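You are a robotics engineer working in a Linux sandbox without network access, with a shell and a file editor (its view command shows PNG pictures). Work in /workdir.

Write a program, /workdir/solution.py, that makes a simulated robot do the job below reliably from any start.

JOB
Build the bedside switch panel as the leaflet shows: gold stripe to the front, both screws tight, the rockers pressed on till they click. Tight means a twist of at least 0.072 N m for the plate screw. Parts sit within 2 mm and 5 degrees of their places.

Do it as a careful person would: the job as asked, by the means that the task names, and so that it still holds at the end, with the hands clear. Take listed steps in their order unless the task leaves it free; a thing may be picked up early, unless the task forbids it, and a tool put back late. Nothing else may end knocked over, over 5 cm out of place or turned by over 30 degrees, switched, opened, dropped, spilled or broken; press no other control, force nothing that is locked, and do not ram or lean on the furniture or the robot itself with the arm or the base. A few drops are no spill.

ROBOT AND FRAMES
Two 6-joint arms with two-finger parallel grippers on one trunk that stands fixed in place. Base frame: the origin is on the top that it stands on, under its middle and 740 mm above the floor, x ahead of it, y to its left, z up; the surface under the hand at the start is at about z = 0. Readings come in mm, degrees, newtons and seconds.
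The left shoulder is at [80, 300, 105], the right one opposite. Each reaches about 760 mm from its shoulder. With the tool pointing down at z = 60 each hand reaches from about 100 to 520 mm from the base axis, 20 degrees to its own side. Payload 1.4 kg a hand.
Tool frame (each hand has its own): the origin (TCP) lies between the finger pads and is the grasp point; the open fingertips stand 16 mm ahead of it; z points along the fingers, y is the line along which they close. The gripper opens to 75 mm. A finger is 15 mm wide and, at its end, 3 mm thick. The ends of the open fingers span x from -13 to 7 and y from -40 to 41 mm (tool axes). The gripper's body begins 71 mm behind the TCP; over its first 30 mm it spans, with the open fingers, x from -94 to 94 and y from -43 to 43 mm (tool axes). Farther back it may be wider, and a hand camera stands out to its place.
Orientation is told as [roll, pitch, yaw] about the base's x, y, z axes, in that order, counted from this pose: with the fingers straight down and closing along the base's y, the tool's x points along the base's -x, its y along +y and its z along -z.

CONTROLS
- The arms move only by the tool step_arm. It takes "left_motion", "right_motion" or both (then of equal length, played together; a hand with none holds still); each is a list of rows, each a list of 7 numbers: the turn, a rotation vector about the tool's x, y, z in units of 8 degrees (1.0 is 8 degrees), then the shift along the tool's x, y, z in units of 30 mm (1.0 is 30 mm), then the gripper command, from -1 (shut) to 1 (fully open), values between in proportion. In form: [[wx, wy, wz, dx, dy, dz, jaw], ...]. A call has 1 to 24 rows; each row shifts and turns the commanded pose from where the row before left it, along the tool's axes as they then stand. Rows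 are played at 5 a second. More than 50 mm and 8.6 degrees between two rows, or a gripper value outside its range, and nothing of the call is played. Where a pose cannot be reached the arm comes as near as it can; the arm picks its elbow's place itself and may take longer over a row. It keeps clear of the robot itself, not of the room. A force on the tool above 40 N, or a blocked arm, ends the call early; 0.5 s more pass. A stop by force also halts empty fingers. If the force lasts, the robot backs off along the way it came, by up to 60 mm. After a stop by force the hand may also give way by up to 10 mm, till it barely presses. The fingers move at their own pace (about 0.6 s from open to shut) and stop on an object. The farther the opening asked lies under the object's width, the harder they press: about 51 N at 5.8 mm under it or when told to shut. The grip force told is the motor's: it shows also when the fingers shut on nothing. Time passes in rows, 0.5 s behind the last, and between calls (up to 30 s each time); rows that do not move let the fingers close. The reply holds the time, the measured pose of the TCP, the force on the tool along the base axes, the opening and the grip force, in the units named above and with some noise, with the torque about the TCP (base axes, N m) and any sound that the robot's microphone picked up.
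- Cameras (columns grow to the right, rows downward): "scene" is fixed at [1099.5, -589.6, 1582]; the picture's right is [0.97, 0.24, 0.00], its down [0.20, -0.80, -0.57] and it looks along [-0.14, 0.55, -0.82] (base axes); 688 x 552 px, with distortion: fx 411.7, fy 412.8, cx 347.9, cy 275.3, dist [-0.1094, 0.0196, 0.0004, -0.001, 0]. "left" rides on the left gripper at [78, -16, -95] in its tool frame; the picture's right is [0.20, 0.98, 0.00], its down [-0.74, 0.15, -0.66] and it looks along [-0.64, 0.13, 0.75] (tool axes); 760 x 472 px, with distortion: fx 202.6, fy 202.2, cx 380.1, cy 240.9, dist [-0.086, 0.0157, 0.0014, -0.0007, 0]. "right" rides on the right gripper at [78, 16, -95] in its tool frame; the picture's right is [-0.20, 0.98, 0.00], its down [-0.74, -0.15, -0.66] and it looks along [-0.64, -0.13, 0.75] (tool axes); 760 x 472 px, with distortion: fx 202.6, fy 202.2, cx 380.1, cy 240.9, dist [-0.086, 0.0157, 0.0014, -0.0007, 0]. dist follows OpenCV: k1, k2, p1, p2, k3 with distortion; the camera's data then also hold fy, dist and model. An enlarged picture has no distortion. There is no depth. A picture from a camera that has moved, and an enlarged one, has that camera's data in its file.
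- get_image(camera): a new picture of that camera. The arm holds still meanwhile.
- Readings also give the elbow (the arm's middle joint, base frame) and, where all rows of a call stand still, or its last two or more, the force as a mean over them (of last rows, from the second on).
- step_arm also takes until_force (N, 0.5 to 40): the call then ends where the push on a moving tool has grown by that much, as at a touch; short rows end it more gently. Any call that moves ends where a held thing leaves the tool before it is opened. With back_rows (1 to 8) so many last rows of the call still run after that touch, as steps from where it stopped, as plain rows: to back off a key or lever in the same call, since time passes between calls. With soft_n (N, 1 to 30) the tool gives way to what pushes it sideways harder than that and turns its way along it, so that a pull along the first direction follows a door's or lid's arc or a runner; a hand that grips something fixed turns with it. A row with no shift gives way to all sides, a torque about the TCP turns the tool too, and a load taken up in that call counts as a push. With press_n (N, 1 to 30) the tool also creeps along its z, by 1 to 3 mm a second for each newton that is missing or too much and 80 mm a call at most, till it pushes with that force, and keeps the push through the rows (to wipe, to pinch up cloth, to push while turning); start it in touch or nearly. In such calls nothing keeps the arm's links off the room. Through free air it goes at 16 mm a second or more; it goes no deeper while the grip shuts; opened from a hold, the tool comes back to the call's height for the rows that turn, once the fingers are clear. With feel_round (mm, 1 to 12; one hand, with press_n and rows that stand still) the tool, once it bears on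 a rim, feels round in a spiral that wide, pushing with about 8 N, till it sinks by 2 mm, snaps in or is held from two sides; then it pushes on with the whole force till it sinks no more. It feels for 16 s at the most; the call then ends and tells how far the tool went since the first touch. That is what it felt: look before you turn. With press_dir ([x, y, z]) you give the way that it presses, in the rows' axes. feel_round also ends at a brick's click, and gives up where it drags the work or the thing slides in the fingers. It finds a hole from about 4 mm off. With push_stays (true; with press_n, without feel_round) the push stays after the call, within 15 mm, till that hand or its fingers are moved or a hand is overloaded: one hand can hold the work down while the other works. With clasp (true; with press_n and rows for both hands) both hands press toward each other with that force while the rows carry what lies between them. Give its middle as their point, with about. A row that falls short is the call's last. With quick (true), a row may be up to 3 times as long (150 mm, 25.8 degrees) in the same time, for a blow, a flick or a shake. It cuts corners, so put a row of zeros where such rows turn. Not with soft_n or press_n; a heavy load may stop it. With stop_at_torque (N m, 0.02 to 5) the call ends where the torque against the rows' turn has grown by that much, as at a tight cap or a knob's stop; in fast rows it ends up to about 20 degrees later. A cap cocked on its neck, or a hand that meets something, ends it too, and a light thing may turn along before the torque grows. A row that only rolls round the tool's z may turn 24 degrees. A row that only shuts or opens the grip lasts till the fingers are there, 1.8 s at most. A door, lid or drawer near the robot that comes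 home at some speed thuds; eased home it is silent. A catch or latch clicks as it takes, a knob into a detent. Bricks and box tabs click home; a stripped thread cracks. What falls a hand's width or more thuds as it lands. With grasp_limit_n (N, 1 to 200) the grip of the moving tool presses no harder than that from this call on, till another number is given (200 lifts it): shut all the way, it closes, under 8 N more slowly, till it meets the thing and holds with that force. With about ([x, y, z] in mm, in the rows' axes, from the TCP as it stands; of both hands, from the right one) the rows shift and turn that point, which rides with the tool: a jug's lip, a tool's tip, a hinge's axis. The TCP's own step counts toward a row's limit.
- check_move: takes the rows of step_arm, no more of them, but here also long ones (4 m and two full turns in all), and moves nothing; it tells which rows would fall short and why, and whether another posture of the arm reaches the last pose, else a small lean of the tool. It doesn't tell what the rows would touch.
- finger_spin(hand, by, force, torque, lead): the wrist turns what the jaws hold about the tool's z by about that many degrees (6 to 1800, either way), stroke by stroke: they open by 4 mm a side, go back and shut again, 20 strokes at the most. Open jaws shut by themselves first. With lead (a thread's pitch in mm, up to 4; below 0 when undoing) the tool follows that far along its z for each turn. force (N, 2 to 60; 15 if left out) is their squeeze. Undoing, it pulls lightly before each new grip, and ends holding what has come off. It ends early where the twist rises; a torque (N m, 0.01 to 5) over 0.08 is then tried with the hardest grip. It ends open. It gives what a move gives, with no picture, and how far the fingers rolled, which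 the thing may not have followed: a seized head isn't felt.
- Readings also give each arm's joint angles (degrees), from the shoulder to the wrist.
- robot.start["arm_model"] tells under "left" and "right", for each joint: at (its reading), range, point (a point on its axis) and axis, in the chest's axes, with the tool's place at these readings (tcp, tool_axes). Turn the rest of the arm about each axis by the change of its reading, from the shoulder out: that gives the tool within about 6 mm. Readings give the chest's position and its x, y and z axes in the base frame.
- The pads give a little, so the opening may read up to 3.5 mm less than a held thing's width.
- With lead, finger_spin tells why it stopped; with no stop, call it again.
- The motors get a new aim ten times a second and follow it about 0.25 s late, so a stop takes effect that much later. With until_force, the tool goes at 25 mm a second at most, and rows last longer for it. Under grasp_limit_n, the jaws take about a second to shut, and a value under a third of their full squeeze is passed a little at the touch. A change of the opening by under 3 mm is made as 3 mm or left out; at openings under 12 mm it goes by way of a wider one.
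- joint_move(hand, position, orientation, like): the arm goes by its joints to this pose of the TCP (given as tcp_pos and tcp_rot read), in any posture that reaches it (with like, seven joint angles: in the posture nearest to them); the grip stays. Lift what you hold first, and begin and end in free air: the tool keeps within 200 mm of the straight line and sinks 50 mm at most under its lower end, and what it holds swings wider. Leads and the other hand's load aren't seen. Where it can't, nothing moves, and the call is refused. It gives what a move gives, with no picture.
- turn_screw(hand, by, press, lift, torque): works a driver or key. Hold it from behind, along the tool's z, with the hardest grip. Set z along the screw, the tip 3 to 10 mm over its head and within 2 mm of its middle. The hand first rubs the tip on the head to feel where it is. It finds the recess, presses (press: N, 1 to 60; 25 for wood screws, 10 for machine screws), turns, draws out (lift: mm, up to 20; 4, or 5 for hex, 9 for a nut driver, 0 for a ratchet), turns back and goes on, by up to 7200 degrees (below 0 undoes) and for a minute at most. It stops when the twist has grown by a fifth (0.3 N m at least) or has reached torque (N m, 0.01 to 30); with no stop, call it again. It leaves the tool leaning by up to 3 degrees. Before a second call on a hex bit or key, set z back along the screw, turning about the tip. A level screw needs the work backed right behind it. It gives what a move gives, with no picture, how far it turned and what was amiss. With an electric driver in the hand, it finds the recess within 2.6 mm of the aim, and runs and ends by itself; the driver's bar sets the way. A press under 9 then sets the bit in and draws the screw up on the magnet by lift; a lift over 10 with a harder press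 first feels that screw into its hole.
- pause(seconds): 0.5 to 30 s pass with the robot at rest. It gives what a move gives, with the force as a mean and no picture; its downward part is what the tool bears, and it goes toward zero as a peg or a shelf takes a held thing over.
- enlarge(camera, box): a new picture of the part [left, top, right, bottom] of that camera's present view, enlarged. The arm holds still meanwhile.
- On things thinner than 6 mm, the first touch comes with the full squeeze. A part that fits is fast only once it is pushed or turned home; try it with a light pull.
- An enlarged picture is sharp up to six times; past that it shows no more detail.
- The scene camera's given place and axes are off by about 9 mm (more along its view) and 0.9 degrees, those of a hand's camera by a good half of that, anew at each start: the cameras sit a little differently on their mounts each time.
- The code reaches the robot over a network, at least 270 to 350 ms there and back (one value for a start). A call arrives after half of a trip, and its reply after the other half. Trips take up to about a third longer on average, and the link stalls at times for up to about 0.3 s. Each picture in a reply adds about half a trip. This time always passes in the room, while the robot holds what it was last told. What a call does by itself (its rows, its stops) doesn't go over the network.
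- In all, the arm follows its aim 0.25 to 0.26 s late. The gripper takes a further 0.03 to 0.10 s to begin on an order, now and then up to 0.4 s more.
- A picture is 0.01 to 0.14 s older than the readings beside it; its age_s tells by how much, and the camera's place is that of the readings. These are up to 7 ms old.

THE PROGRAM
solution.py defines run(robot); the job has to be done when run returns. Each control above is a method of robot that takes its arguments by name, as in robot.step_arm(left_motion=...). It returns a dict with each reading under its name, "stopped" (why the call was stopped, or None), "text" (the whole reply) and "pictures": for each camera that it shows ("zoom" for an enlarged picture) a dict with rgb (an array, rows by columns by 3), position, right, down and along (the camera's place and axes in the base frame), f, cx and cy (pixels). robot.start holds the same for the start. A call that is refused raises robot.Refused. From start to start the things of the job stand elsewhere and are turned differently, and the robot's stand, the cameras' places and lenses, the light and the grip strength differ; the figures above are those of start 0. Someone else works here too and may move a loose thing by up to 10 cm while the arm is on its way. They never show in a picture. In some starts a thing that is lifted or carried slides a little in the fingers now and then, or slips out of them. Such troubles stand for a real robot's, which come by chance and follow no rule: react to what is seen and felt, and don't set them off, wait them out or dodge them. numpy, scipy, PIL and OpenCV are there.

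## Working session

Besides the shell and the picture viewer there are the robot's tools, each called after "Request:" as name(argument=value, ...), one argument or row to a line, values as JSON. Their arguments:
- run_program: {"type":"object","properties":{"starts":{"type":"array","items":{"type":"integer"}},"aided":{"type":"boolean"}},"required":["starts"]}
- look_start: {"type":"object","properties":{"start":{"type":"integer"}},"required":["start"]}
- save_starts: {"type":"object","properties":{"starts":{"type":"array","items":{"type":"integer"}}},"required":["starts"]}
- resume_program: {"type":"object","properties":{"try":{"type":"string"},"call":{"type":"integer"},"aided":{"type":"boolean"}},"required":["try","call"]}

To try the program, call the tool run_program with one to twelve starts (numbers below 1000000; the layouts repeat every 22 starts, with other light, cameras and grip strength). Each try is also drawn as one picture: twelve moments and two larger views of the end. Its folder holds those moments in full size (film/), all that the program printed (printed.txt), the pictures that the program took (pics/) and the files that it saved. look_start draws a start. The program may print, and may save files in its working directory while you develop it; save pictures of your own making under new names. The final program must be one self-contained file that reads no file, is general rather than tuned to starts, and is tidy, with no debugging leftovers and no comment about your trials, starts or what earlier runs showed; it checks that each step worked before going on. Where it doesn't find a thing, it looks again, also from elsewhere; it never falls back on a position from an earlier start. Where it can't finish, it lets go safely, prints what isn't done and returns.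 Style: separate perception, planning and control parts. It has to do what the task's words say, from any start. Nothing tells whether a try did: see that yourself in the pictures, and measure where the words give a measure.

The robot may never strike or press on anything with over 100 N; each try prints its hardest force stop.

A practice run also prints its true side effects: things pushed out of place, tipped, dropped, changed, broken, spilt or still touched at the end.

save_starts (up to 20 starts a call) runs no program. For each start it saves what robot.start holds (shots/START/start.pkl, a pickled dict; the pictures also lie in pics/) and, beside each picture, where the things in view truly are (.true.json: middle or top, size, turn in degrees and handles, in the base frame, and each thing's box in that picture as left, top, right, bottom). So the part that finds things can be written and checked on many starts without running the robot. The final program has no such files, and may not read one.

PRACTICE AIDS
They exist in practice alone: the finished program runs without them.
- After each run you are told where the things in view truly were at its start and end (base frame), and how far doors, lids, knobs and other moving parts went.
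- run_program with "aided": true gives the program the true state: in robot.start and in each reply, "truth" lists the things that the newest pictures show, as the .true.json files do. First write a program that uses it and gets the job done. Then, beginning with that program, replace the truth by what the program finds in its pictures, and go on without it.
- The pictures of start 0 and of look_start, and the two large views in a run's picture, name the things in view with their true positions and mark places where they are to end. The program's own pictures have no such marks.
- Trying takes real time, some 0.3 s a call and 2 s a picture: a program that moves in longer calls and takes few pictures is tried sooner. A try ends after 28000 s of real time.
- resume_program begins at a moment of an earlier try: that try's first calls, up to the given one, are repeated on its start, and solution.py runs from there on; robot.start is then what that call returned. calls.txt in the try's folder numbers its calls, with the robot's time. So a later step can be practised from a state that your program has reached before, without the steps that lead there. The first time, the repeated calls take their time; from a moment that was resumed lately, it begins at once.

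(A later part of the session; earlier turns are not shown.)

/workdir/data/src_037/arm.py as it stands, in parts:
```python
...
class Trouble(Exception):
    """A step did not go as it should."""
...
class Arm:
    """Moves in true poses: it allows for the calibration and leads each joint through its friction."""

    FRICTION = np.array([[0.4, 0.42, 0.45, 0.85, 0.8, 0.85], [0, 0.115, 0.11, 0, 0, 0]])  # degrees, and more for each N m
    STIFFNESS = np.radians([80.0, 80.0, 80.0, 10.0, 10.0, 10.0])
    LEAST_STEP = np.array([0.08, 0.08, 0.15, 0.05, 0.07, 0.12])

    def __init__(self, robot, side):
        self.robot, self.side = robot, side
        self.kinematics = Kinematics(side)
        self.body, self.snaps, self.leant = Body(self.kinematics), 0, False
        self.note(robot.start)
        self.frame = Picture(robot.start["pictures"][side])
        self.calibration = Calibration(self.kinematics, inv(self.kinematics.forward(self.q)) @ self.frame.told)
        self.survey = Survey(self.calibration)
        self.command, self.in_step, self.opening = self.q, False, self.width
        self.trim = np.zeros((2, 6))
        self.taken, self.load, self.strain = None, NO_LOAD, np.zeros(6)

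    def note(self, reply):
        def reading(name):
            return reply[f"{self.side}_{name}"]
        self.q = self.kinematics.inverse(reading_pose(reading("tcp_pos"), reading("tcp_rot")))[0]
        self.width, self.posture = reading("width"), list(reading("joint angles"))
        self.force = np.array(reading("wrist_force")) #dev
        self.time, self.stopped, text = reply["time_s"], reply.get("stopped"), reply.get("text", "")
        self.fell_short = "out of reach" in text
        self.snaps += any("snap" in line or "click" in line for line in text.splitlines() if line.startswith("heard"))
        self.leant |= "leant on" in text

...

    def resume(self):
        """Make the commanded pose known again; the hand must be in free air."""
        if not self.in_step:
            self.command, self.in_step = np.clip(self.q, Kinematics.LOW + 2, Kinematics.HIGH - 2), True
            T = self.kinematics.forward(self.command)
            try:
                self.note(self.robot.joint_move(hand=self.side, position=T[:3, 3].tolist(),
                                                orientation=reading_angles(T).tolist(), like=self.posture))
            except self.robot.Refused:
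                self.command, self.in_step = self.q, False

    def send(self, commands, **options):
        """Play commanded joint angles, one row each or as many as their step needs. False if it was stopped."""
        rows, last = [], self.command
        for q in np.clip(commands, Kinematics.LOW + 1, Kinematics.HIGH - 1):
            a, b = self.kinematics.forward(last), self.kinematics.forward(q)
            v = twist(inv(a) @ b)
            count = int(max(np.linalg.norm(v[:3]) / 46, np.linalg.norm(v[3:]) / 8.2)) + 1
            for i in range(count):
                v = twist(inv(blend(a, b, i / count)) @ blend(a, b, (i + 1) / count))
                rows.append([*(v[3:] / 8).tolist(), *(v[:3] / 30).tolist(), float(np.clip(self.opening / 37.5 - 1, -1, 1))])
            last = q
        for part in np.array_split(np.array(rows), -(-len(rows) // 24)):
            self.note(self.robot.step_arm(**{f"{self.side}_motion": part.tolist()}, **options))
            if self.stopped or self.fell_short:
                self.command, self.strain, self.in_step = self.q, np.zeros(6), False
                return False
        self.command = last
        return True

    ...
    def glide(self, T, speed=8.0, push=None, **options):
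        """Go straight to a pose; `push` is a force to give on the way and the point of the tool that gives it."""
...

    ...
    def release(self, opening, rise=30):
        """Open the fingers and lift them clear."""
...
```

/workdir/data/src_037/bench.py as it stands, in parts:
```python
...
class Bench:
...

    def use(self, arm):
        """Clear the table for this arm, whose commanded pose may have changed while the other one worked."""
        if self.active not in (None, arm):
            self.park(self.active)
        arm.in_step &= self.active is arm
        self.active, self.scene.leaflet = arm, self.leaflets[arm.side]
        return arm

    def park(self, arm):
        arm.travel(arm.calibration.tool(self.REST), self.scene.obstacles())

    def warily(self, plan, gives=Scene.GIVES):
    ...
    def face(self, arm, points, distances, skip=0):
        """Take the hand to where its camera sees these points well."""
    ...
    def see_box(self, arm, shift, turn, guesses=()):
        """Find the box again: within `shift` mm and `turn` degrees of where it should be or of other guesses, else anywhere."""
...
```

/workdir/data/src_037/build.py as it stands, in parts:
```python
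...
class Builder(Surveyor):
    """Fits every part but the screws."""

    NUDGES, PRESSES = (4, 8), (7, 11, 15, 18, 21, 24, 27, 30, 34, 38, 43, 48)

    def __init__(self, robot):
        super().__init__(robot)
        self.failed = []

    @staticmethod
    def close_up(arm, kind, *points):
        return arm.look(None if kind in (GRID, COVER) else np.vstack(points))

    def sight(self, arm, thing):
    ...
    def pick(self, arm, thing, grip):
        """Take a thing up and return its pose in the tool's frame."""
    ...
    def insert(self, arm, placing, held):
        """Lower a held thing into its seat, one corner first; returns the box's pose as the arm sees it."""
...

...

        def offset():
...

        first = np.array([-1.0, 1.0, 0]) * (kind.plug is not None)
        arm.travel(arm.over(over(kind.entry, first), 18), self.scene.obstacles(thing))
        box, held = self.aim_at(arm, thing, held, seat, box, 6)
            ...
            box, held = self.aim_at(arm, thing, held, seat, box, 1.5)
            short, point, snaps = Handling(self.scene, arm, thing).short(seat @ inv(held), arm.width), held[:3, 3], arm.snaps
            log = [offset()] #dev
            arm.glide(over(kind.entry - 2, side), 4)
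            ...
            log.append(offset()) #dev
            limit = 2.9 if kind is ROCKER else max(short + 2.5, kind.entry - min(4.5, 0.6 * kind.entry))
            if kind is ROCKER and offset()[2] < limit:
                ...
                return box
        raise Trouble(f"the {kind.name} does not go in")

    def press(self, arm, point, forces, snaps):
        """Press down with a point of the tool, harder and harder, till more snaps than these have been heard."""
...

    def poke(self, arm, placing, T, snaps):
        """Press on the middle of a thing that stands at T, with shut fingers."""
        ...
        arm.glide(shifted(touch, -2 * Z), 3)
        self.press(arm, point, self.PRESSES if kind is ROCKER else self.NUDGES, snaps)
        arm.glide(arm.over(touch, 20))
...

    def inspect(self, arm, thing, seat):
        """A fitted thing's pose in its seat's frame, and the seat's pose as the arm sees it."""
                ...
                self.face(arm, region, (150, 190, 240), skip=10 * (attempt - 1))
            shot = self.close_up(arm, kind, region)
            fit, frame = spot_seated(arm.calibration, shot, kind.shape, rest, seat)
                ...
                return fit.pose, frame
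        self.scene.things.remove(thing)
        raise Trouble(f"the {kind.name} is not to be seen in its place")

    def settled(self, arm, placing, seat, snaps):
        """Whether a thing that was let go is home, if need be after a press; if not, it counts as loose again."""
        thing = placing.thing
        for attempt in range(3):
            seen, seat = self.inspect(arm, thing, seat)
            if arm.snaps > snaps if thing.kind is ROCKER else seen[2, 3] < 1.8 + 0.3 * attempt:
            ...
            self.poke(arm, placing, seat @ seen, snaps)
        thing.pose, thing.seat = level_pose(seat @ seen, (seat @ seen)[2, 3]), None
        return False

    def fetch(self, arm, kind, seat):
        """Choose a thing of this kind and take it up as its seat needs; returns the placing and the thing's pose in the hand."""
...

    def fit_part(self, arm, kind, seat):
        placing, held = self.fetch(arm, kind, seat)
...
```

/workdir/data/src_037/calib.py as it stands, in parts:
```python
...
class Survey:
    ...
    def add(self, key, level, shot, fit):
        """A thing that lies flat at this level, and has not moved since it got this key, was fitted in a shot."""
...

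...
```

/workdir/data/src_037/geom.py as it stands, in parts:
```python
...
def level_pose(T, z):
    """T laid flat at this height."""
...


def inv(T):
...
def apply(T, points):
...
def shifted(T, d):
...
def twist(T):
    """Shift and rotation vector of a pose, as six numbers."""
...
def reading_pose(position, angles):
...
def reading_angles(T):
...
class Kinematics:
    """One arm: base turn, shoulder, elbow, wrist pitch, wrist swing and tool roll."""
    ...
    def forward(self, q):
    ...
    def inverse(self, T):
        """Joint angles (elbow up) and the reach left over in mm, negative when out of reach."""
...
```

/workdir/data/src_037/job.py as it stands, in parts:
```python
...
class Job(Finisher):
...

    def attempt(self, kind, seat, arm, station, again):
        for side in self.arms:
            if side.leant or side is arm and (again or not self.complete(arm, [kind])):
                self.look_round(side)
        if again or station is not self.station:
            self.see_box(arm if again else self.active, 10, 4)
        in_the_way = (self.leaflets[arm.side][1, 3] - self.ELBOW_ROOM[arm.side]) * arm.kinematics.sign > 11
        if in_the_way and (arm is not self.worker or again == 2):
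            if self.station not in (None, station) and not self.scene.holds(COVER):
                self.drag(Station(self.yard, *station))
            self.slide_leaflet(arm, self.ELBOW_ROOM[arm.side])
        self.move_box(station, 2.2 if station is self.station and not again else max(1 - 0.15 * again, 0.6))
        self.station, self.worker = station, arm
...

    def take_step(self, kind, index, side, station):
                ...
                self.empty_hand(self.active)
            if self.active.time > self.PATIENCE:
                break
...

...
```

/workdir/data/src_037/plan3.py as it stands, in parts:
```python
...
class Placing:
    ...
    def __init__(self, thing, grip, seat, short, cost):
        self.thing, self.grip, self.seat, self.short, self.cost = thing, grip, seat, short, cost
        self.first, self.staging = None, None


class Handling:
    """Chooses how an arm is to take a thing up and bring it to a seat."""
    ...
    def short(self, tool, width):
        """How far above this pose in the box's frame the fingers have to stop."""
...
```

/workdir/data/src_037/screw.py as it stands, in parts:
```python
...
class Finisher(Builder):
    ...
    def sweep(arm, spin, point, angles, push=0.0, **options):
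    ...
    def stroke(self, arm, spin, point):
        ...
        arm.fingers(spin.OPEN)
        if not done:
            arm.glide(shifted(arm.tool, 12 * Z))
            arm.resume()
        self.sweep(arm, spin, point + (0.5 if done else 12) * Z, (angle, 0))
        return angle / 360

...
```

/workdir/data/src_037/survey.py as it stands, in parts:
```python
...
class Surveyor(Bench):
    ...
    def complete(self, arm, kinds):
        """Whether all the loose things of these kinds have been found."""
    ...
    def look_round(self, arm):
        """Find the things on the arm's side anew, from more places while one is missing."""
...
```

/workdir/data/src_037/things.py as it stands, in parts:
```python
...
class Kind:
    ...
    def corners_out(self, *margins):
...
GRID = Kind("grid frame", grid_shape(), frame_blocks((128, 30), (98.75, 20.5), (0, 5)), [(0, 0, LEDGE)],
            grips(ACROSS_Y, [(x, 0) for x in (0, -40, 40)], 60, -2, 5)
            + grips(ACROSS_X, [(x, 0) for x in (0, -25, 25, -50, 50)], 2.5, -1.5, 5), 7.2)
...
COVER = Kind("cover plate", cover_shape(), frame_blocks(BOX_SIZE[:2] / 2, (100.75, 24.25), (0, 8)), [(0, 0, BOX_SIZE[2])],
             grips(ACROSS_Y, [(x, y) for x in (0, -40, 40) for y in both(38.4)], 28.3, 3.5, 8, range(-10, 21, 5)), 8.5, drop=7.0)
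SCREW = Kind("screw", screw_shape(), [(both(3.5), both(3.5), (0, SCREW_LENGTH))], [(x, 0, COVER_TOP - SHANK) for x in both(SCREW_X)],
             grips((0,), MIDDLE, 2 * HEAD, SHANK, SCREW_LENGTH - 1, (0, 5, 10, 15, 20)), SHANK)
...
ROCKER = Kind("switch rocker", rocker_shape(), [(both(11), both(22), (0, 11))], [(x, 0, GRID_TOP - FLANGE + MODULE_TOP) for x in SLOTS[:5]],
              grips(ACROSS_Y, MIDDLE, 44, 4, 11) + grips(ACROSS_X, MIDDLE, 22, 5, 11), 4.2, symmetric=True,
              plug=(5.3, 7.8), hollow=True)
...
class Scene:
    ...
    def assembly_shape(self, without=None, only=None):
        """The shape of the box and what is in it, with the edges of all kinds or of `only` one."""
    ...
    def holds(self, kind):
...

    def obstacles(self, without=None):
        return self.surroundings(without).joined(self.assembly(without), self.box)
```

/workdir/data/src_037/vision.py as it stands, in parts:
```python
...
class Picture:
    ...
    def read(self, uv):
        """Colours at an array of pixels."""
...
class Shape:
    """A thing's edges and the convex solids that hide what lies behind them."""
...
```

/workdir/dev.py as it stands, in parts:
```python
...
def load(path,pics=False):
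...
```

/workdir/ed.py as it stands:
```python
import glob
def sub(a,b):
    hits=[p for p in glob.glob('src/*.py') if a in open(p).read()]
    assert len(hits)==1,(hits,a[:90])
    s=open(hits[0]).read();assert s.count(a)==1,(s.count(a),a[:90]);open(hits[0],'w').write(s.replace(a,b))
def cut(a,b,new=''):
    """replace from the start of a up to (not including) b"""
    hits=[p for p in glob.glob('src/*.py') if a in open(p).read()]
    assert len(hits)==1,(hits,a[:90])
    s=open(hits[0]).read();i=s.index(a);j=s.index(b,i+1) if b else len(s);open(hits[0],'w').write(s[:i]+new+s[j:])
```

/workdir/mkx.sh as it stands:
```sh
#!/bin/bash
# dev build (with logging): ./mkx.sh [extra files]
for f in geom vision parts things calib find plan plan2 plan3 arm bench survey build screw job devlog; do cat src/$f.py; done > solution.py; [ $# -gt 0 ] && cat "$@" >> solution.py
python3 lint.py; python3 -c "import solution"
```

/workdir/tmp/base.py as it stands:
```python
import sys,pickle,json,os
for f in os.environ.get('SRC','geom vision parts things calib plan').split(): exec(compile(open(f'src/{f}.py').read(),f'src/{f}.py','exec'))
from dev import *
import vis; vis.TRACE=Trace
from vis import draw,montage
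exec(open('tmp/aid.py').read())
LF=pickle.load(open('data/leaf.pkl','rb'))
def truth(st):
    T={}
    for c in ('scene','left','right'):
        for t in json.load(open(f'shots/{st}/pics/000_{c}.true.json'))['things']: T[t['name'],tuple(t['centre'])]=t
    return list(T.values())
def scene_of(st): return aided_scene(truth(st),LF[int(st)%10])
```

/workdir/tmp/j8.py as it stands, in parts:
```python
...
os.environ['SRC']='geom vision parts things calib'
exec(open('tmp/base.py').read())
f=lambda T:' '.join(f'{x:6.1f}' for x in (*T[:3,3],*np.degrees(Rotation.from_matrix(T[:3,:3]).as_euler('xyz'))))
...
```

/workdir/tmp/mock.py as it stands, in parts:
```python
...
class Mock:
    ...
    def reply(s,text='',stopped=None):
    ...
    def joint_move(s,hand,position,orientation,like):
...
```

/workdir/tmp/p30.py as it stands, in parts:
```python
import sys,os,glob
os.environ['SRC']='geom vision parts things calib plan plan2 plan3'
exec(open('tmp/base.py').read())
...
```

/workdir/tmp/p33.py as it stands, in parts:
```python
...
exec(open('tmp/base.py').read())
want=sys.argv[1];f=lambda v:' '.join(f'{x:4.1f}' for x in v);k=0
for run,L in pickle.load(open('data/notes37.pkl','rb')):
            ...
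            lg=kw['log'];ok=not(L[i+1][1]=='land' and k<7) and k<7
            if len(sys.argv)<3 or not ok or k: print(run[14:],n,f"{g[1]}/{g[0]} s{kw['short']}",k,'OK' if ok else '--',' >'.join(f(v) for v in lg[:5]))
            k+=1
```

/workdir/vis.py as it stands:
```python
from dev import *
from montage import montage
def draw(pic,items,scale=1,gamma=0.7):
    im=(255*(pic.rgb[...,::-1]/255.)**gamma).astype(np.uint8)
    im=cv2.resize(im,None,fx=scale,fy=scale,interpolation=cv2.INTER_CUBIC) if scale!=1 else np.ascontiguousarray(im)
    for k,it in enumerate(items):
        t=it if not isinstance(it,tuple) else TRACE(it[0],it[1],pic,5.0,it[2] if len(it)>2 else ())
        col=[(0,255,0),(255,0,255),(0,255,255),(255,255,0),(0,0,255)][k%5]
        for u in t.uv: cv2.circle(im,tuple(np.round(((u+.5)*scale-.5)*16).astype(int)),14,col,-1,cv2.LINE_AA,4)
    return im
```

```bash
cd /workdir; cat > tmp/e38.py <<'E'
from ed import *
sub('''        self.command, self.in_step, self.opening = self.q, False, self.width
''','''        self.command, self.in_step, self.sent, self.opening = self.q, False, 0, self.width
''')
cut('''    def note(self, reply):
        def reading(name):''','''        self.fell_short =''','''    def read(self, reply):
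        def reading(name):
            return reply[f"{self.side}_{name}"]
        self.q = self.kinematics.inverse(reading_pose(reading("tcp_pos"), reading("tcp_rot")))[0]
        self.width, self.posture = reading("width"), list(reading("joint angles"))
        self.force = np.array(reading("wrist_force")) #dev

    def note(self, reply):
        self.read(reply)
        self.reply, self.stopped, text = reply, reply.get("stopped"), reply.get("text", "")
''')
sub("self.active.time > self.PATIENCE",'self.active.reply["time_s"] > self.PATIENCE')
cut('''    def resume(self):''','''    def send(self''','''    def resume(self):
        """Give the commanded pose outright if it is lost or has been summed up from many rows; the hand must be in free air."""
        if self.in_step and self.sent < self.SUMMED:
            return
        if not self.in_step:
            self.command = np.clip(self.q, Kinematics.LOW + 2, Kinematics.HIGH - 2)
        T = self.kinematics.forward(self.command)
        try:
            self.note(self.robot.joint_move(hand=self.side, position=T[:3, 3].tolist(),
                                            orientation=reading_angles(T).tolist(), like=self.posture))
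            self.in_step, self.sent = True, 0
        except self.robot.Refused:
            self.robot.note('refused', why=str(sys.exc_info()[1])) #dev
            self.command = self.command if self.in_step else self.q

''')
sub('''    LEAST_STEP = np.array([0.08, 0.08, 0.15, 0.05, 0.07, 0.12])
''','''    LEAST_STEP = np.array([0.08, 0.08, 0.15, 0.05, 0.07, 0.12])
    SUMMED = 8  # calls over which the sum of the rows is trusted
''')
sub('''part.tolist()}, **options))
''','''part.tolist()}, **options))
            self.sent += 1
''')
cut('''    def use(self, arm):''','''        self.active, self.scene.leaflet =''','''    def use(self, arm):
        """Clear the table for this arm. While one arm works, the other loses its commanded pose and may creep."""
        for idle in self.arms:
            if self.active not in (None, idle):
                idle.read(self.active.reply)
                idle.in_step = False
        other = self.right if arm is self.left else self.left
        if self.active is other or np.abs(other.q - self.REST).max() > 14:
            self.park(other)
            arm.in_step = False
''')
sub('''        if not done:
            arm.glide(shifted(arm.tool, 12 * Z))
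            arm.resume()
        self.sweep(arm, spin, point + (0.5 if done else 12) * Z, (angle, 0))''','''        lifted = not done or arm.sent > 3 * Arm.SUMMED
        if lifted:
            arm.glide(shifted(arm.tool, 12 * Z))
            arm.resume()
        self.sweep(arm, spin, point + (12 if lifted else 0.5) * Z, (angle, 0))''')
E
./py tmp/e38.py; grep -n "\.time\b" src/*.py tmp/mock.py; sed -n 1,60p src/calib.py; cat tmp/mock.py | head -120
```

```text
src/devlog.py:12:        _pickle.dump((self.n, name, kw, d, time.time()), self._f); self._f.flush()
src/devlog.py:14:        _pickle.dump((self.n, 'note:' + what, kw, {}, time.time()), self._f); self._f.flush()
tmp/mock.py:68:t0=time.time()
tmp/mock.py:72:print('\nleft',len(b.todo),'calls',M.n,'rows',M.rows,dict(M.notes),f'{time.time()-t0:.0f}s')


# ======================================================================================
# Perception: calibrating an arm, and fitting things near where they are expected
# ======================================================================================


class Calibration:
    """What one arm's readings leave out: joint offsets, give and play, the seat of the base and of the camera."""

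    # Rows: offsets (deg), give (deg per N m), play with the motor's push, play with gravity, base, camera.
    MEAN = np.array([[0, 0, 0, 0, 0, 0], [0, 0.05, 0.04, 0.35, 0.3, 0.02], [-0.18, -0.06, -0.01, -0.03, -0.07, -0.07],
                     [0, 0, 0, 0.15, 0.12, 0.08], [0, 0, -1, 0, -0.8, 0], [0, 0, 0, 0, 0, 0]], float)
    SPREAD = np.array([[0.5, 0.6, 0.6, 3.0, 1.5, 2.0], [0.01, 0.02, 0.03, 0.12, 0.15, 0.1], [0.03] * 6,
                       [0.01, 0.01, 0.01, 0.15, 0.06, 0.05], [12, 5, 4, 0.2, 0.35, 0.05], [4, 4, 4, 0.6, 0.6, 0.6]])
    JITTER = np.array([0.07, 0.03, 0.03, 0.07, 0.05, 0.05])

    def __init__(self, kinematics, mount):
        self.kinematics, self.mount = kinematics, mount
        self.values = self.MEAN.copy()
        self.covariance = np.diag(self.SPREAD.ravel() ** 2)

    def terms(self, q, lag):
        load = self.kinematics.gravity(q)
        return np.array([np.ones(6), load, np.tanh(lag / 0.2), np.tanh(load / 0.05)])

    def error(self, q, lag):
        """True joint angles less the read ones; lag is how far the command leads each joint."""
        return (self.terms(q, lag) * self.values[:4]).sum(0)

    @property
    def seat(self):
        foot = pose(self.kinematics.base)
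        return foot @ from_twist(self.values[4]) @ inv(foot)

    @property
    def lens(self):
        """The camera's pose in the tool's frame."""
        return self.mount @ from_twist(self.values[5])

    def tool(self, q, lag=np.zeros(6)):
        return self.seat @ self.kinematics.forward(q + self.error(q, lag))

    def joints(self, T):
        """The joint readings that put the tool truly at T."""
        q = self.kinematics.inverse(inv(self.seat) @ T)[0]
        return q - self.error(q - self.values[0], np.zeros(6))

    def slopes(self, q, lag, point):
        """How a point that rides with the camera moves and turns with each of the 36 values."""
        terms, seat = self.terms(q, lag), self.seat
        pivots, axes, tool = self.kinematics.frames(q + (terms * self.values[:4]).sum(0))
        camera = seat @ tool @ self.lens
        joints = turning(apply(seat, pivots), axes @ seat[:3, :3].T, point)
        return np.hstack([joints * t for t in terms] + [moving(pose(self.kinematics.base), point), moving(camera, point)])

    def doubt(self, q, lag, point):
        """Covariance of the pose of a thing at this point, as the camera would see it."""
        J = self.slopes(q, lag, point)
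        return J @ self.covariance @ J.T + (J[:, :6] * self.JITTER ** 2) @ J[:, :6].T
"""kinematic mock with fake vision: exercises code paths. usage: mock.py start seed pfail"""
exec(open('tmp/g10.py').read().split("if __name__")[0])
import inspect,traceback,collections
st,seed,pf=int(sys.argv[1]),int(sys.argv[2]),float(sys.argv[3]);rng=np.random.default_rng(seed)
def where(e):
    if not isinstance(e,Trouble): traceback.print_exception(e)
b=job_of(st);R=b.robot;b.homes=dict(b.leaflets)
class Refused(Exception): pass
class Mock:
    Refused=Refused
    def __init__(s):
        s.start=R.start;s.n=0;s.rows=0;s.S={a.side:dict(k=a.kinematics,q=b.REST.copy(),cmd=a.kinematics.forward(b.REST),w=75.,a=a) for a in b.arms};s.notes=collections.Counter()
    def note(s,what,/,**k):
        s.notes[what]+=1
        if what in os.environ.get('SHOW','').split(): print(s.n,what,{a:(np.round(state_of(v)) if np.shape(v)==(4,4) else v) for a,v in k.items()})
    def reply(s,text='',stopped=None):
        r=dict(text=text,stopped=stopped,time_s=s.n*2.4);s.n+=1
        for side,d in s.S.items():
            T=d['k'].forward(d['q']);r.update({side+'_tcp_pos':T[:3,3],side+'_tcp_rot':reading_angles(T),side+'_width':d['w'],side+'_joint angles':[0]*7,side+'_wrist_force':[0,0,0],side+'_torque':[0,0,0],side+'_grasp_force':0})
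        s._last=r;return r
    def follow(s,d,extra=0):
        c=d['k'].inverse(d['cmd'])[0];band=Arm.FRICTION[0]+Arm.FRICTION[1]*np.abs(d['k'].gravity(c));band[5]+=extra
        c=c-d['a'].strain
        d['q']=np.clip(d['q'],c-band,c+band)
    def joint_move(s,hand,position,orientation,like):
        d=s.S[hand];d['cmd']=reading_pose(position,orientation);return s.reply()
    def step_arm(s,left_motion=None,right_motion=None,**o):
        d=s.S['left' if left_motion else 'right'];F={f.function:f.frame.f_locals for f in inspect.stack(0)};text=''
        rows=left_motion or right_motion;assert 1<=len(rows)<=24 and np.isfinite(rows).all()
        for i,row in enumerate(rows):
            row=np.array(row);assert np.linalg.norm(row[:3])*8<=8.6 and np.linalg.norm(row[3:6])*30<=50 and abs(row[6])<=1;s.rows+=1
            d['cmd']=d['cmd']@pose(row[3:6]*30,from_rotvec(row[:3]*8));s.follow(d,.9*('stop_at_torque' in o and b.turns>6))
            w=(row[6]+1)*37.5
            if w<1 and 'fingers' in F:
                w=7.8 if 'grip_head' in F else F['pick']['grip'].width-1.5 if 'pick' in F else WALL if 'drag' in F else 2.7 if 'slide_leaflet' in F else 0
                if rng.random()<pf: w=0
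                d['w']=w
            elif w>=1: d['w']=w
            elif rng.random()<pf/60: d['w']=0
            if rng.random()<pf/150:
                d['cmd']=d['k'].forward(d['q']);return s.reply('','was blocked')
        if 'press' in F and F['press'].get('force',0)>20 and rng.random()>pf: text='heard: snap'
        return s.reply(text)
    def pic(s,side):
        d=s.S[side];p=dict(R.start['pictures'][side]);T=d['k'].forward(d['q'])@d['a'].calibration.mount
        p.update(position=T[:3,3],right=T[:3,0],down=T[:3,1],along=T[:3,2],rgb=p['rgb'][:8,:8]);s.n+=1;return p
    def get_image(s,camera): return dict(pictures={camera:s.pic(camera)})
    def enlarge(s,camera,box):
        assert box[2]>box[0]>=0 and box[3]>box[1]>=0 and box[2]<=760 and box[3]<=472,box
        return dict(pictures=dict(zoom=s.pic(camera)))
M=Mock();b.robot=M
for a in b.arms: a.robot=M;a.note(M.reply());a.command=a.q;a.survey.adjust=lambda *k:None
def fake(T):
    bad=rng.random()<pf
    return Fit(nudged(T,rng.normal(size=6)*(.2,.2,.1,0,0,.1)),np.eye(6),.1 if bad else .8,100)
def locate(shape,T,*a,**k):
    F=[f.function for f in inspect.stack(0)]
    if 'screw_height' in F: T=shifted(T,(max(5-.8*b.turns,0)-4)*Z)
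    if 'spot_seated' in F and 'spot' not in F and rng.random()>pf: return Fit(T,np.eye(6),.2,100)
    return fake(T)
def refine(shape,T,*a,**k):
    if 'spot_held_screw' in [f.function for f in inspect.stack(0)]: return Fit(T,np.eye(6),.1,100)
    return fake(T)
def scan(*a,**k): return [b.scene.box]
def facing(*a): return rng.choice([-.5,.5])
def search(kind,count,*a): return [Thing(kind,t.pose) for t in b.scene.loose(kind) if t.pose is not None][:count]
b.get_bearings=lambda:None;b.active=b.right
t0=time.time()
for part in (b.work,b.put_leaflet_back,b.stand_back):
    try: part()
    except Exception as e: where(e);print('Stopped',e)
print('\nleft',len(b.todo),'calls',M.n,'rows',M.rows,dict(M.notes),f'{time.time()-t0:.0f}s')
```

```bash
cd /workdir; cat > tmp/p41.py <<'E'
import sys,os,glob
os.environ['SRC']='geom vision parts things calib plan plan2 plan3'
exec(open('tmp/base.py').read())
want=sys.argv[1];f=lambda v:' '.join(f'{x:4.1f}' for x in v)
for fn in sys.argv[2:]:
 for run,L in pickle.load(open(f'data/notes{fn}.pkl','rb')):
    for i,(n,name,kw) in enumerate(L):
        if name=='insert' and want in kw['kind']:
            nx=next((k for m,nm,k in L[i+1:i+3] if nm=='check'),None)
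            print(run[5:].replace('start',''),n,f"s{kw['short']}",' >'.join(f(v) for v in kw['log'][[0,1,3,-1]]),'=>',nx and f"{f(twist(inv(nx['guess'])@nx['fit'])[:5])} {nx['support']:.2f}")
E
./py tmp/p41.py cover 35 36 37
```

```text
034_19 502 s4.5 -0.3  1.0 14.4 > 0.8  0.7  9.1 >-1.4  0.6  4.0 >-2.5 -0.7  4.9 => -0.1 -0.5  0.4 -0.0 -0.0 0.77
034_2 466 s4.5  0.4 -0.1 12.5 > 0.3 -0.9  4.3 > 0.3 -0.2  3.2 > 0.9 -0.0  3.6 =>  0.1 -0.9 -0.3  0.2 -0.2 0.77
035_44 444 s7.0 -1.1 -0.4 11.0 >-2.3  1.0  7.2 >-2.0  1.4  6.5 >-2.4  0.9  7.3 => -0.5 -0.6  0.3 -0.0 -0.1 0.78
035_45 491 s6.5 -0.4  0.6 11.3 >-1.6  0.7  8.0 >-1.3  0.8  7.1 >-0.8  0.8  7.6 => -0.6 -0.5  0.6 -0.1 -0.1 0.74
035_47 499 s4.5 -0.9  0.1 13.3 > 0.7  1.3  5.2 > 0.2  1.0  4.6 > 0.8  1.4  4.7 => -0.1 -0.2  0.5 -0.1 -0.0 0.75
035_48 529 s4.0  1.7 -0.3 18.4 >-0.5  0.8  5.8 > 1.0  2.5  4.0 > 0.6  2.0  4.5 =>  0.0 -0.5  0.0 -0.0 -0.0 0.73
035_49 468 s5.0 -0.7  0.6 10.9 >-1.0  1.4  4.3 >-1.5  1.3  4.3 >-1.9  0.8  4.5 =>  0.1 -0.7 -0.1  0.1 -0.0 0.76
035_51 417 s5.5  1.8 -1.1 12.7 >-0.0 -0.8  7.5 >-0.3 -0.7  7.0 >-0.5 -1.1  6.6 =>  0.1 -0.7  0.2  0.1 -0.0 0.79
035_53 472 s3.0 -0.2 -1.4  9.5 >-0.4  0.4  3.4 >-0.3  0.8  2.6 > 0.0  0.8  2.6 => -0.5 -0.7 -0.1  0.1 -0.1 0.78
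035_55 476 s5.0  1.0 -1.1 15.3 >-0.8 -0.5  4.5 >-1.0  0.1  4.1 >-0.3  0.4  4.1 => -0.5 -0.7 -0.1  0.0 -0.3 0.71
035_61 441 s5.0 -0.6 -1.5  9.8 > 0.0 -1.5  8.4 > 0.1 -1.1  8.2 > 1.2 -0.4  8.5 => None
035_61 449 s5.0 -0.7 -0.8  9.9 >-1.9  0.0  5.3 >-1.3  0.8  4.9 >-0.7  1.0  5.3 => -0.4 -0.5 -0.1  0.1 -0.0 0.76
035_63 500 s5.0 -1.0  1.1 13.2 >-1.5  0.9  6.2 >-0.2  2.0  5.3 >-0.6  1.6  6.2 => -0.5 -0.8  0.3  0.0 -0.1 0.77
036_72 458 s5.5 -1.0 -1.0 10.1 >-1.1 -0.1  6.5 >-0.9  0.2  5.8 >-0.6 -0.2  6.2 => -0.6 -0.7  0.2  0.0 -0.0 0.79
036_73 464 s4.0 -1.9  0.7 11.1 > 0.4  1.1  5.2 > 0.1  0.9  4.5 >-0.7  0.5  5.4 => -0.0 -0.4  0.2  0.1 -0.3 0.77
036_78 445 s4.5 -0.3  2.2 12.4 > 1.3  2.0  9.7 >-1.9  1.2  4.7 >-1.6  1.0  5.5 => -0.5 -0.6  0.5 -0.3 -0.1 0.72
036_79 521 s5.0 -0.1 -0.8 12.2 >-2.1  0.2  4.8 >-1.8  0.7  4.2 >-1.4  0.7  4.7 => -0.0 -0.8  0.1  0.1 -0.1 0.79
036_80 467 s4.5 -1.1  0.9 10.9 >-1.5 -0.4  7.7 >-2.4  0.4  4.7 >-1.9  0.3  5.9 => -0.4 -0.1  0.2 -0.0 -0.1 0.75
036_81 485 s4.0 -2.4  0.7 11.1 >-0.3  1.6  3.9 >-0.5  1.7  3.6 > 0.0  1.6  4.2 => -1.0 -0.7  0.5 -0.1 -0.1 0.76
036_82 434 s6.5 -1.7  0.9 11.3 >-0.6  0.4  6.4 >-0.5  0.7  5.9 >-0.4  1.0  6.1 =>  0.2 -0.1 -0.1  0.1  0.1 0.76
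036_84 481 s5.5 -1.1  0.7 12.0 >-1.9 -0.2  6.2 >-1.0  0.3  5.9 >-1.5 -0.1  6.1 => -0.5 -0.4  0.0  0.1 -0.1 0.80
036_86 457 s6.0 -1.4  2.2 10.4 >-1.6  0.8  6.0 >-0.9  1.0  6.3 >-2.4  0.1  6.6 =>  0.1 -0.3  0.2  0.1  0.0 0.80
036_87 452 s5.5 -1.0 -0.5 13.4 > 1.0  0.4  6.1 > 1.3  0.8  6.5 > 1.0  0.4  6.7 => -0.1  0.2  0.2 -0.1  0.1 0.75
037_100 628 s6.5 -0.3  0.5 11.1 > 1.3 -0.4 10.9 > 1.0  0.7  9.7 > 1.3  0.1 10.2 => None
037_100 637 s6.5  1.9 -0.4 10.0 > 1.9  1.2 10.2 > 0.6  1.5  8.7 >-1.0 -0.2  8.6 =>  0.5 -0.1  0.2  0.0  0.0 0.69
037_101 442 s5.0  0.7 -0.2 11.0 >-1.4 -0.9  5.9 >-0.7  0.1  5.0 >-0.2  0.3  5.1 =>  0.0 -0.6  0.1  0.0 -0.0 0.76
037_108 471 s6.5 -1.0 -0.7 12.2 > 0.1  1.5  7.6 >-0.4  1.5  7.0 >-0.2  1.8  7.0 => -0.6  0.0  0.7 -0.2  0.3 0.69
037_88 540 s1.5  1.3  0.6 10.7 > 2.1  0.3  9.8 > 1.5  0.3  8.9 > 1.0 -1.2  9.7 => None
037_88 551 s1.5 -0.6  0.1 11.8 >-0.8  0.0  9.7 >-0.8  0.3  9.1 >-0.9 -0.2  9.8 => None
037_88 564 s1.0  0.0 -2.9 13.8 >-0.2 -0.8  9.6 >-0.7 -0.7  9.0 >-1.1 -1.4  9.6 => None
037_88 575 s1.0  2.2 -0.9 12.1 > 1.5 -0.3 10.0 > 1.5 -0.3  9.2 >-0.3 -1.9  9.8 => None
037_88 586 s1.0  1.2 -2.2 12.2 >-0.1 -1.8  9.7 > 0.1 -1.0  9.2 > 1.3 -1.0  9.8 => None
037_88 594 s1.0  0.5 -1.4 14.4 > 0.1  1.5  3.1 >-0.5  1.2  2.2 > 0.4  1.6  2.5 => -0.1  0.2  1.1 -0.0 -0.2 0.71
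037_89 484 s4.0 -0.8 -0.8 10.2 >-0.2  1.6  5.2 >-0.8  1.2  5.0 >-0.6  1.1  4.9 => -0.3 -0.6  0.2  0.1 -0.1 0.76
037_90 462 s4.5 -1.1  1.3 12.5 >-0.5 -0.3  6.4 >-0.1  0.5  5.2 > 0.0  0.4  5.5 =>  0.1 -0.7  0.0  0.1 -0.1 0.76
037_91 499 s6.5  1.3 -1.0 12.7 >-1.8  0.7  6.0 >-1.7  1.2  5.7 >-1.2  1.6  5.7 => -1.0 -0.1  0.9 -0.1  0.1 0.78
037_92 466 s5.0  0.1  0.9 10.7 >-0.9  0.1  6.1 >-0.6  0.5  5.7 >-0.6  0.0  5.9 => -0.0 -0.5  0.2  0.1 -0.1 0.80
037_93 464 s5.0  1.1  1.6 11.9 > 1.2  1.1  8.2 > 1.0  0.8  6.4 > 1.9  1.3  6.8 => -0.5  0.1  8.9 -0.9  0.2 0.66
037_96 485 s5.5  0.4 -0.9 11.7 >-1.0 -0.5  7.8 >-1.0 -0.2  6.8 >-0.3  0.3  7.2 => -0.4 -0.6  0.6 -0.2  0.0 0.76
037_97 499 s4.0 -0.9 -1.5 13.1 > 0.0  0.2  2.6 >-0.2  0.1  2.5 > 0.3  0.3  2.5 => -0.7 -0.8  0.2 -0.1 -0.1 0.81
037_99 680 s5.5 -0.1 -1.1 14.1 >-2.9 -0.4  5.6 >-2.6  0.3  5.2 >-1.5  1.1  5.1 => -0.6 -0.7  0.3 -0.0 -0.1 0.78
```

```bash
cd /workdir; cat > tmp/e39.py <<'E'
from ed import *
sub("        self.failed = []\n","        self.failed, self.underway = [], None\n")
sub("        self.first, self.staging = None, None\n","        self.first, self.staging, self.snaps = None, None, 0\n")
sub("""        first = np.array([-1.0, 1.0, 0]) * (kind.plug is not None)
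""","""        first, presses = np.array([-1.0, 1.0, 0]) * (kind.plug is not None), 0
""")
sub("""            short, point, snaps = Handling(self.scene, arm, thing).short(seat @ inv(held), arm.width), held[:3, 3], arm.snaps
""","""            short, point = Handling(self.scene, arm, thing).short(seat @ inv(held), arm.width), held[:3, 3]
""")
cut("""            limit = 2.9 if kind is ROCKER""","""        raise Trouble(f"the {kind.name} does not go in")""","""            if kind is ROCKER and (np.abs(offset()) < self.ON_BUTTON).all():
                self.press(arm, point, self.PRESSES, placing.snaps)
                presses += 1
                log.append(offset()) #dev
            self.robot.note('insert', kind=kind.name, log=np.array(log), short=short) #dev
            if kind is ROCKER:
                if arm.snaps > placing.snaps or presses == 3:
                    return box
            elif offset()[2] < max(short + 2.5, kind.entry - min(4.5, 0.6 * kind.entry)):
                return box
""")
sub("""    NUDGES, PRESSES = (4, 8), (7, 11, 15, 18, 21, 24, 27, 30, 34, 38, 43, 48)
""","""    NUDGES, PRESSES = (4, 8), (7, 11, 15, 18, 21, 24, 27, 30, 34, 38, 43, 48)
    ON_BUTTON = 3.0, 2.5, 2.9  # a rocker is pressed only this near to its seat
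""")
sub("def poke(self, arm, placing, T, snaps):","def poke(self, arm, placing, T):")
sub("self.PRESSES if kind is ROCKER else self.NUDGES, snaps)","self.PRESSES if kind is ROCKER else self.NUDGES, placing.snaps)")
cut("""    def inspect(self, arm, thing, seat):""","""            shot = self.close_up(arm, kind, region)""",'''    def inspect(self, arm, thing, seat, near):
        """A fitted thing's pose in its seat's frame, and the seat's pose as the arm sees it; the hand may be `near` already."""
        kind, rest = thing.kind, Shape().add(self.scene.assembly_shape(thing), inv(thing.seat))
        for attempt in range(3):
            if attempt == (2 if kind in (GRID, COVER) else 1):
                self.see_box(arm, 20, 8)
                seat = self.scene.box @ thing.seat
            region = apply(seat, kind.corners_out(14, 10, 2))
            if attempt or not near:
                self.face(arm, region, (150, 190, 240), skip=10 * (attempt - near))
''')
sub("""        self.scene.things.remove(thing)
        raise Trouble(f"the {kind.name} is not to be seen""","""        raise Trouble(f"the {kind.name} is not to be seen""")
cut("""    def settled(self, arm, placing, seat, snaps):""","""        thing.pose, thing.seat = level_pose(seat @ seen""",'''    def settled(self, arm, placing, seat, near):
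        """Whether a thing that was let go is home, if need be after a press; if not, it counts as loose again."""
        thing, thing.seat = placing.thing, placing.seat
        for attempt in range(3):
            seen, seat = self.inspect(arm, thing, seat, near or attempt > 0)
            if arm.snaps > placing.snaps if thing.kind is ROCKER else seen[2, 3] < 1.8 + 0.3 * attempt:
                return True
            if thing.kind in (GRID, COVER) or attempt == 2:
                break
            self.poke(arm, placing, seat @ seen)
''')
sub("thing, thing.seat = placing.thing, placing.seat\n","thing = placing.thing\n        thing.seat = placing.seat\n")
cut("""    def fit_part(self, arm, kind, seat):""",None,'''    def bring_home(self, arm, placing, held):
        """Fit a held thing, or see to one that may have dropped into its place (`held` is None); take it up again while it isn't home."""
        box = self.scene.box
        for attempt in range(3):
            if attempt:
                held = self.pick(arm, placing.thing, placing.grip)
            if held is not None:
                self.underway, placing.snaps = placing, arm.snaps
                box = self.insert(arm, placing, held)
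                arm.release(placing.grip.width + (4 if placing.short else 8))
            if self.settled(arm, placing, box @ placing.seat, held is not None):
                self.failed, self.underway = [], None
                return
        raise Trouble(f"the {placing.thing.kind.name} does not go home")

    def fit_part(self, arm, kind, seat):
        placing, held = self.fetch(arm, kind, seat)
        self.failed.append(placing.grip)
        self.bring_home(arm, placing, held)
''')
sub("""    def obstacles(self, without=None):
        return self.surr""",'''    def vacate(self, kind, seat):
        """Forget the thing of this kind that is noted at a seat, either way round."""
        gone = [thing for thing in self.holds(kind) if np.allclose(thing.seat[:3, 3], seat[:3, 3])]
        self.things = [thing for thing in self.things if thing not in gone]

    def obstacles(self, without=None):
        return self.surr''')
sub("""    def attempt(self, kind, seat, arm, station, again):
        for side in self.arms:
            if side.leant or side is arm and (again or not self.complete(arm, [kind])):
                self.look_round(side)
""","""    def attempt(self, kind, seat, arm, station, again):
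        if kind is not SCREW:
            self.scene.vacate(kind, seat)
        for side in self.arms:
            if side.leant or side is arm and (again or not self.complete(arm, [kind])):
                self.look_round(side)
        last, self.underway = self.underway, None
        if last and not self.complete(arm, [kind]):
            last.thing.seat = last.seat
            self.scene.things.append(last.thing)
            return self.bring_home(self.use(arm), last, None)
""")
E
./py tmp/e39.py; ./mkx.sh; (./py tmp/mock.py 11 1 0 > tmp/o1.txt 2>&1 &) ; ./py tmp/mock.py 15 2 0.08 2>&1 | tail -30 | cut -c1-300; sleep 5; cat tmp/o1.txt | cut -c1-600
```

```text
used once: ['__getattr__', '_os', 'checkpoint', 'persistent_id', 'persistent_load', 'restore']
te61 gr86 sw153 sw188 sw226 sw264 sw286 te310 320 socket module: the box is not where it was
335 socket module: the left arm was blocked
so373 438 cover plate: the box is not where it was
co504 sc700 733 screw: the left arm was blocked
sc900 sw929 sw958 971 switch rocker: the box is not where it was
1011 switch rocker: the box is not where it was
sw1058 sw1087 sw1116 
left 0 calls 1120 rows 6888 {'box': 25, 'slide': 4, 'find': 18, 'stock': 9, 'drag': 7, 'choice': 19, 'sight': 31, 'land': 78, 'held': 66, 'seat': 60, 'insert': 17, 'check': 31, 'facing': 4, 'spin': 2, 'screwpick': 2, 'stroke': 30, 'misgrip': 6, 'push': 5, 'press': 5} 100s
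te63 gr89 sw158 sw192 sw229 sw265 sw286 te311 so332 co406 sc558 sc745 sw774 sw803 sw832 sw858 sw887 
left 0 calls 911 rows 5798 {'box': 17, 'drag': 7, 'choice': 15, 'sight': 22, 'land': 60, 'held': 55, 'seat': 46, 'insert': 17, 'check': 27, 'facing': 3, 'slide': 4, 'find': 8, 'stock': 4, 'spin': 2, 'screwpick': 2, 'stroke': 30, 'push': 5, 'press': 5} 92s
```

```bash
cd /workdir; sed -n 1,215p src/vision.py
```

```text
# ======================================================================================
# Perception: pictures, edge models and fitting
# ======================================================================================


class Picture:
    """A picture with its lens. `told` is the camera's pose as read, `pose` as best known."""

    def __init__(self, data):
        self.rgb = np.ascontiguousarray(data["rgb"])
        self.size = np.array(self.rgb.shape[1::-1])
        self.focal = np.array([data["f"], data.get("fy", data["f"])], float)
        self.centre = np.array([data["cx"], data["cy"]], float)
        self.dist = np.array(data.get("dist", np.zeros(5)), float)
        u, _, vt = np.linalg.svd(np.array([data["right"], data["down"], data["along"]], float).T)
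        self.told = pose(data["position"], u @ vt)
        self.pose = self.told
        self.hidden_by = []
        self.smooth = cv2.GaussianBlur(self.rgb.astype(np.float32), (0, 0), 0.7)
        self._maps = {}

    def project(self, points):
        """Pixels of base-frame points; far outside the picture for points behind the lens."""
        c = (np.asarray(points, float) - self.pose[:3, 3]) @ self.pose[:3, :3]
        depth = np.maximum(c[..., 2], 1e-3)
        x, y = c[..., 0] / depth, c[..., 1] / depth
        if self.dist.any():
            k1, k2, p1, p2, _ = self.dist
            r2 = np.minimum(x * x + y * y, 12.0)
            gain = 1 + r2 * (k1 + k2 * r2)
            x, y = x * gain + 2 * p1 * x * y + p2 * (r2 + 2 * x * x), y * gain + p1 * (r2 + 2 * y * y) + 2 * p2 * x * y
        return np.clip(np.stack([x, y], -1) * self.focal + self.centre, -2e4, 2e4)

    def inside(self, uv, rim=3):
        return ((uv >= rim) & (uv <= self.size - 1 - rim)).all(-1)

    def read(self, uv):
        """Colours at an array of pixels."""
        flat = np.asarray(uv, np.float32).reshape(-1, 2)
        rows = np.resize(flat, (-(-len(flat) // 1024), 1024, 2))
        values = cv2.remap(self.smooth, rows, None, cv2.INTER_LINEAR, borderMode=cv2.BORDER_REPLICATE)
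        return values.reshape(-1, 3)[:len(flat)].reshape(np.shape(uv)[:-1] + (3,))

    def open_view(self, points):
        """Which points lie in the part of a hand camera's whole view that the hand leaves free."""
        uv = self.project(points)
        return self.inside(uv, 8) & (uv[..., 1] < 215 + np.maximum(np.abs(uv[..., 0] - self.centre[0]) - 150, 0))

    def clear(self, points, others=()):
        """Which points lie in the picture with nothing known in front of them."""
        ok = self.inside(self.project(points))
        for shape, T in list(self.hidden_by) + list(others):
            back = inv(T)
            ok[ok] = ~shape.hides(apply(back, points[ok]), apply(back, self.pose[:3, 3]))
        return ok

    def edge_maps(self, spread):
        """Edge strength (0 to 255) for each of 12 directions, widened by `spread` pixels."""
        if spread not in self._maps:
            shrink = max(1, spread // 2)
            img = cv2.resize(self.smooth, None, fx=1 / shrink, fy=1 / shrink, interpolation=cv2.INTER_AREA)
            gx, gy = (cv2.Sobel(img, cv2.CV_32F, i, 1 - i, scale=0.125) for i in (1, 0))
            xx, xy, yy = (cv2.blur(dot(a, b), (3, 3)) for a, b in ((gx, gx), (gx, gy), (gy, gy)))
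            level = cv2.blur(img.mean(2), (5, 5)) + 25.0
            reach = max(1, round(spread / shrink))
            maps = []
            for a in np.arange(12) * np.pi / 12:
                c, s = np.cos(a), np.sin(a)
                across = np.sqrt(np.maximum(c * c * xx + 2 * c * s * xy + s * s * yy, 0))
                along = np.sqrt(np.maximum(s * s * xx - 2 * c * s * xy + c * c * yy, 0))
                g = (np.maximum(across - 1.8 * along, 0) / level).astype(np.float32)
                g = cv2.dilate(g / (g + 0.06), np.ones((2 * reach - 1,) * 2, np.uint8))
                maps.append(np.pad(cv2.convertScaleAbs(cv2.GaussianBlur(g, (0, 0), 0.6 * reach), alpha=255), 1))
            self._maps[spread] = shrink, np.array(maps)
        return self._maps[spread]


class Shape:
    """A thing's edges and the convex solids that hide what lies behind them."""

    def __init__(self):
        self.edges = np.zeros((0, 14))
        self.solids = []
        self.corners = np.zeros((0, 3))

    def line(self, a, b, n1, n2=None, fillet=0.0, weight=1.0):
        """An edge between faces with these normals; a painted line has only one."""
        row = np.r_[a, b, n1, n1 if n2 is None else n2, fillet, weight]
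        self.edges = np.vstack([self.edges, row])
        return self

    def solid(self, points):
        points = np.asarray(points, float)
        planes = np.unique(ConvexHull(points).equations.round(5), axis=0)
        self.solids.append(planes)
        self.corners = np.vstack([self.corners, points])
        return self

    def cuboid(self, xs, ys, zs):
        return self.solid([[x, y, z] for x in xs for y in ys for z in zs])

    def rim(self, xs, ys, z, face=Z, out=1, fillet=0.0, weight=1.0, gap=0.5):
        """A level rectangle of edges: out is 1 round a block, -1 round an opening, 0 for paint."""
        for side, y in zip((-1, 1), ys):
            self.line((xs[0] + gap, y, z), (xs[1] - gap, y, z), face, side * out * Y if out else None, fillet, weight)
        for side, x in zip((-1, 1), xs):
            self.line((x, ys[0] + gap, z), (x, ys[1] - gap, z), face, side * out * X if out else None, fillet, weight)
        return self

    def block(self, xs, ys, zs, fillet=0.0, corner=None, weight=1.0, foot=0.3, filled=True):
        corner = fillet if corner is None else corner
        self.rim(xs, ys, zs[1], Z, 1, fillet, weight, corner + 0.5)
        if foot:
            self.rim(xs, ys, zs[0], -Z, 1, 0.0, weight * foot, corner + 0.5)
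        if zs[1] - zs[0] > 2 * fillet + 3:
            for i, x in zip((-1, 1), xs):
                for j, y in zip((-1, 1), ys):
                    self.line((x, y, zs[0] + 0.5), (x, y, zs[1] - fillet - 0.5), i * X, j * Y, corner, weight)
        return self.cuboid(xs, ys, zs) if filled else self

    def circle(self, centre, radius, face=Z, out=0, fillet=0.0, weight=1.0, count=16):
        for a in np.arange(count) * 2 * np.pi / count:
            radial, along = np.array([np.cos(a), np.sin(a), 0]), np.array([-np.sin(a), np.cos(a), 0])
            middle, half = centre + radius * radial, along * radius * np.pi / count * 0.7
            self.line(middle - half, middle + half, face, out * radial if out else None, fillet, weight)
        return self

    def rod(self, x, y, zs, radius, weight=1.0):
        """An upright cylinder, seen by its two outlines."""
        for a, b in (zs, zs[::-1]):
            self.line((x, y, a), (x, y, b), np.zeros(3), None, radius, weight)
        ring = [(x + radius * np.cos(a), y + radius * np.sin(a)) for a in np.arange(8) * np.pi / 4]
        return self.solid([(*p, z) for p in ring for z in zs])

    def add(self, other, T=np.eye(4), weight=1.0):
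        """Join another shape, standing at pose T in this one's frame."""
        e, R = other.edges, T[:3, :3]
        if weight:
            moved = np.c_[apply(T, e[:, 0:3]), apply(T, e[:, 3:6]), e[:, 6:9] @ R.T, e[:, 9:12] @ R.T,
                          e[:, 12], e[:, 13] * weight]
            self.edges = np.vstack([self.edges, moved])
        for planes in other.solids:
            normals = planes[:, :3] @ R.T
            self.solids.append(np.c_[normals, planes[:, 3] - normals @ T[:3, 3]])
        self.corners = np.vstack([self.corners, apply(T, other.corners)])
        return self

    def lopsided(self):
        """The shape with only those edges that a half turn does not bring onto others."""
        middles = (self.edges[:, 0:3] + self.edges[:, 3:6]) / 2
        apart = np.linalg.norm(middles[:, None] - middles * (-1, -1, 1), axis=2).min(1)
        shape = Shape().add(self)
        shape.edges = self.edges[apart > 0.1]
        return shape

    def hides(self, points, eye, slack=0.12):
        """Whether the way from each point to the eye leads through a solid."""
        hidden = np.zeros(len(points), bool)
        for planes in self.solids:
            start = points @ planes[:, :3].T + planes[:, 3] + slack
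            rate = (eye - points) @ planes[:, :3].T
            t = -start / np.where(np.abs(rate) < 1e-9, 1e-9, rate)
            enter = np.where(rate < 0, t, 0).max(1, initial=0)
            leave = np.where(rate >= 0, t, 1).min(1, initial=1)
            hidden |= enter < leave
        return hidden

    def outline(self, index, fraction, eye):
        """Points, directions and weights of edge samples as they show from the eye."""
        e = self.edges[index]
        n1, n2, fillet = e[:, 6:9], e[:, 9:12], e[:, 12:13]
        along = unit(e[:, 3:6] - e[:, 0:3])
        points = e[:, 0:3] + fraction[:, None] * (e[:, 3:6] - e[:, 0:3])
        view = unit(eye - points)
        f1, f2 = dot(n1, view), dot(n2, view)
        is_rod, is_paint = ~n1.any(1), dot(n1, n2) > 0.99
        crease = (np.minimum(f1, f2) > 0) & ~is_paint
        sideways = unit(np.cross(along, view))
        sideways *= np.where(is_rod | (dot(sideways, n1 + n2) > 0), 1, -1)[:, None]
        bulge = np.where(crease[:, None], unit(n1 + n2), sideways)
        points = points + fillet * (bulge - (n1 + n2))
        weight = e[:, 13] * (is_rod | (np.maximum(f1, f2) > 0.08)) * np.where(crease & (fillet[:, 0] > 0.4), 0.25, 1)
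        return points, along, weight, points + fillet * (n1 + n2 + is_rod[:, None] * 0.1 * bulge) * 0.6

    def samples(self, T, pic, step, others=()):
        """Edge samples about `step` pixels apart that the picture shows of this shape at pose T."""
        a, b = self.edges[:, 0:3], self.edges[:, 3:6]
        distance = np.linalg.norm(apply(T, (a + b) / 2) - pic.pose[:3, 3], axis=1)
        length = np.linalg.norm(b - a, axis=1) * pic.focal[0] / np.maximum(distance, 60)
        count = np.clip(np.round(length / step), 1, 200).astype(int)
        index = np.repeat(np.arange(len(a)), count)
        fraction = (np.arange(len(index)) - np.repeat(np.cumsum(count) - count, count) + 0.5) / count[index]
        eye = apply(inv(T), pic.pose[:3, 3])
        _, _, weight, outer = self.outline(index, fraction, eye)
        ok = weight > 0
        ok[ok] = pic.clear(apply(T, outer[ok]), others)
        ok[ok] = ~self.hides(outer[ok], eye)
        return index[ok], fraction[ok], np.minimum(length / step, 1)[index[ok]]


class Trace:
    """The visible edge samples of a shape in one picture."""

    def __init__(self, shape, T, pic, step=6.0, others=()):
        self.pic = pic
        self.index, self.fraction, share = shape.samples(T, pic, step, others)
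        local, along, weight, _ = shape.outline(self.index, self.fraction, apply(inv(T), pic.pose[:3, 3]))
        self.points, self.weight = apply(T, local), weight * share
        self.uv = pic.project(self.points)
        self.slope = np.stack([pic.project(self.points + 0.1 * a) - self.uv for a in np.eye(3)], -1) * 10
        tangent = unit(np.einsum("nij,nj->ni", self.slope, along @ T[:3, :3].T))
        self.normal = np.c_[-tangent[:, 1], tangent[:, 0]]
```

```bash
cd /workdir; for d in runs/03[4567]_start*; do s=$(grep -o "[0-9]* [a-z ]*: the [a-z ]* is not in the hand" $d/printed.txt | sed 's/: the.*//' | tr '\n' ';'); [ -n "$s" ] && echo "${d#runs/} $s => $(grep -o 'The panel is built\|Not done: [a-z ]*\|CAP' $d/printed.txt | head -1)"; done
```

```text
036_start73 339 socket module; => The panel is built
036_start87 418 cover plate; => The panel is built
037_start88 502 cover plate; => The panel is built
037_start91 116 grid frame; => Not done: switch rocker 
```

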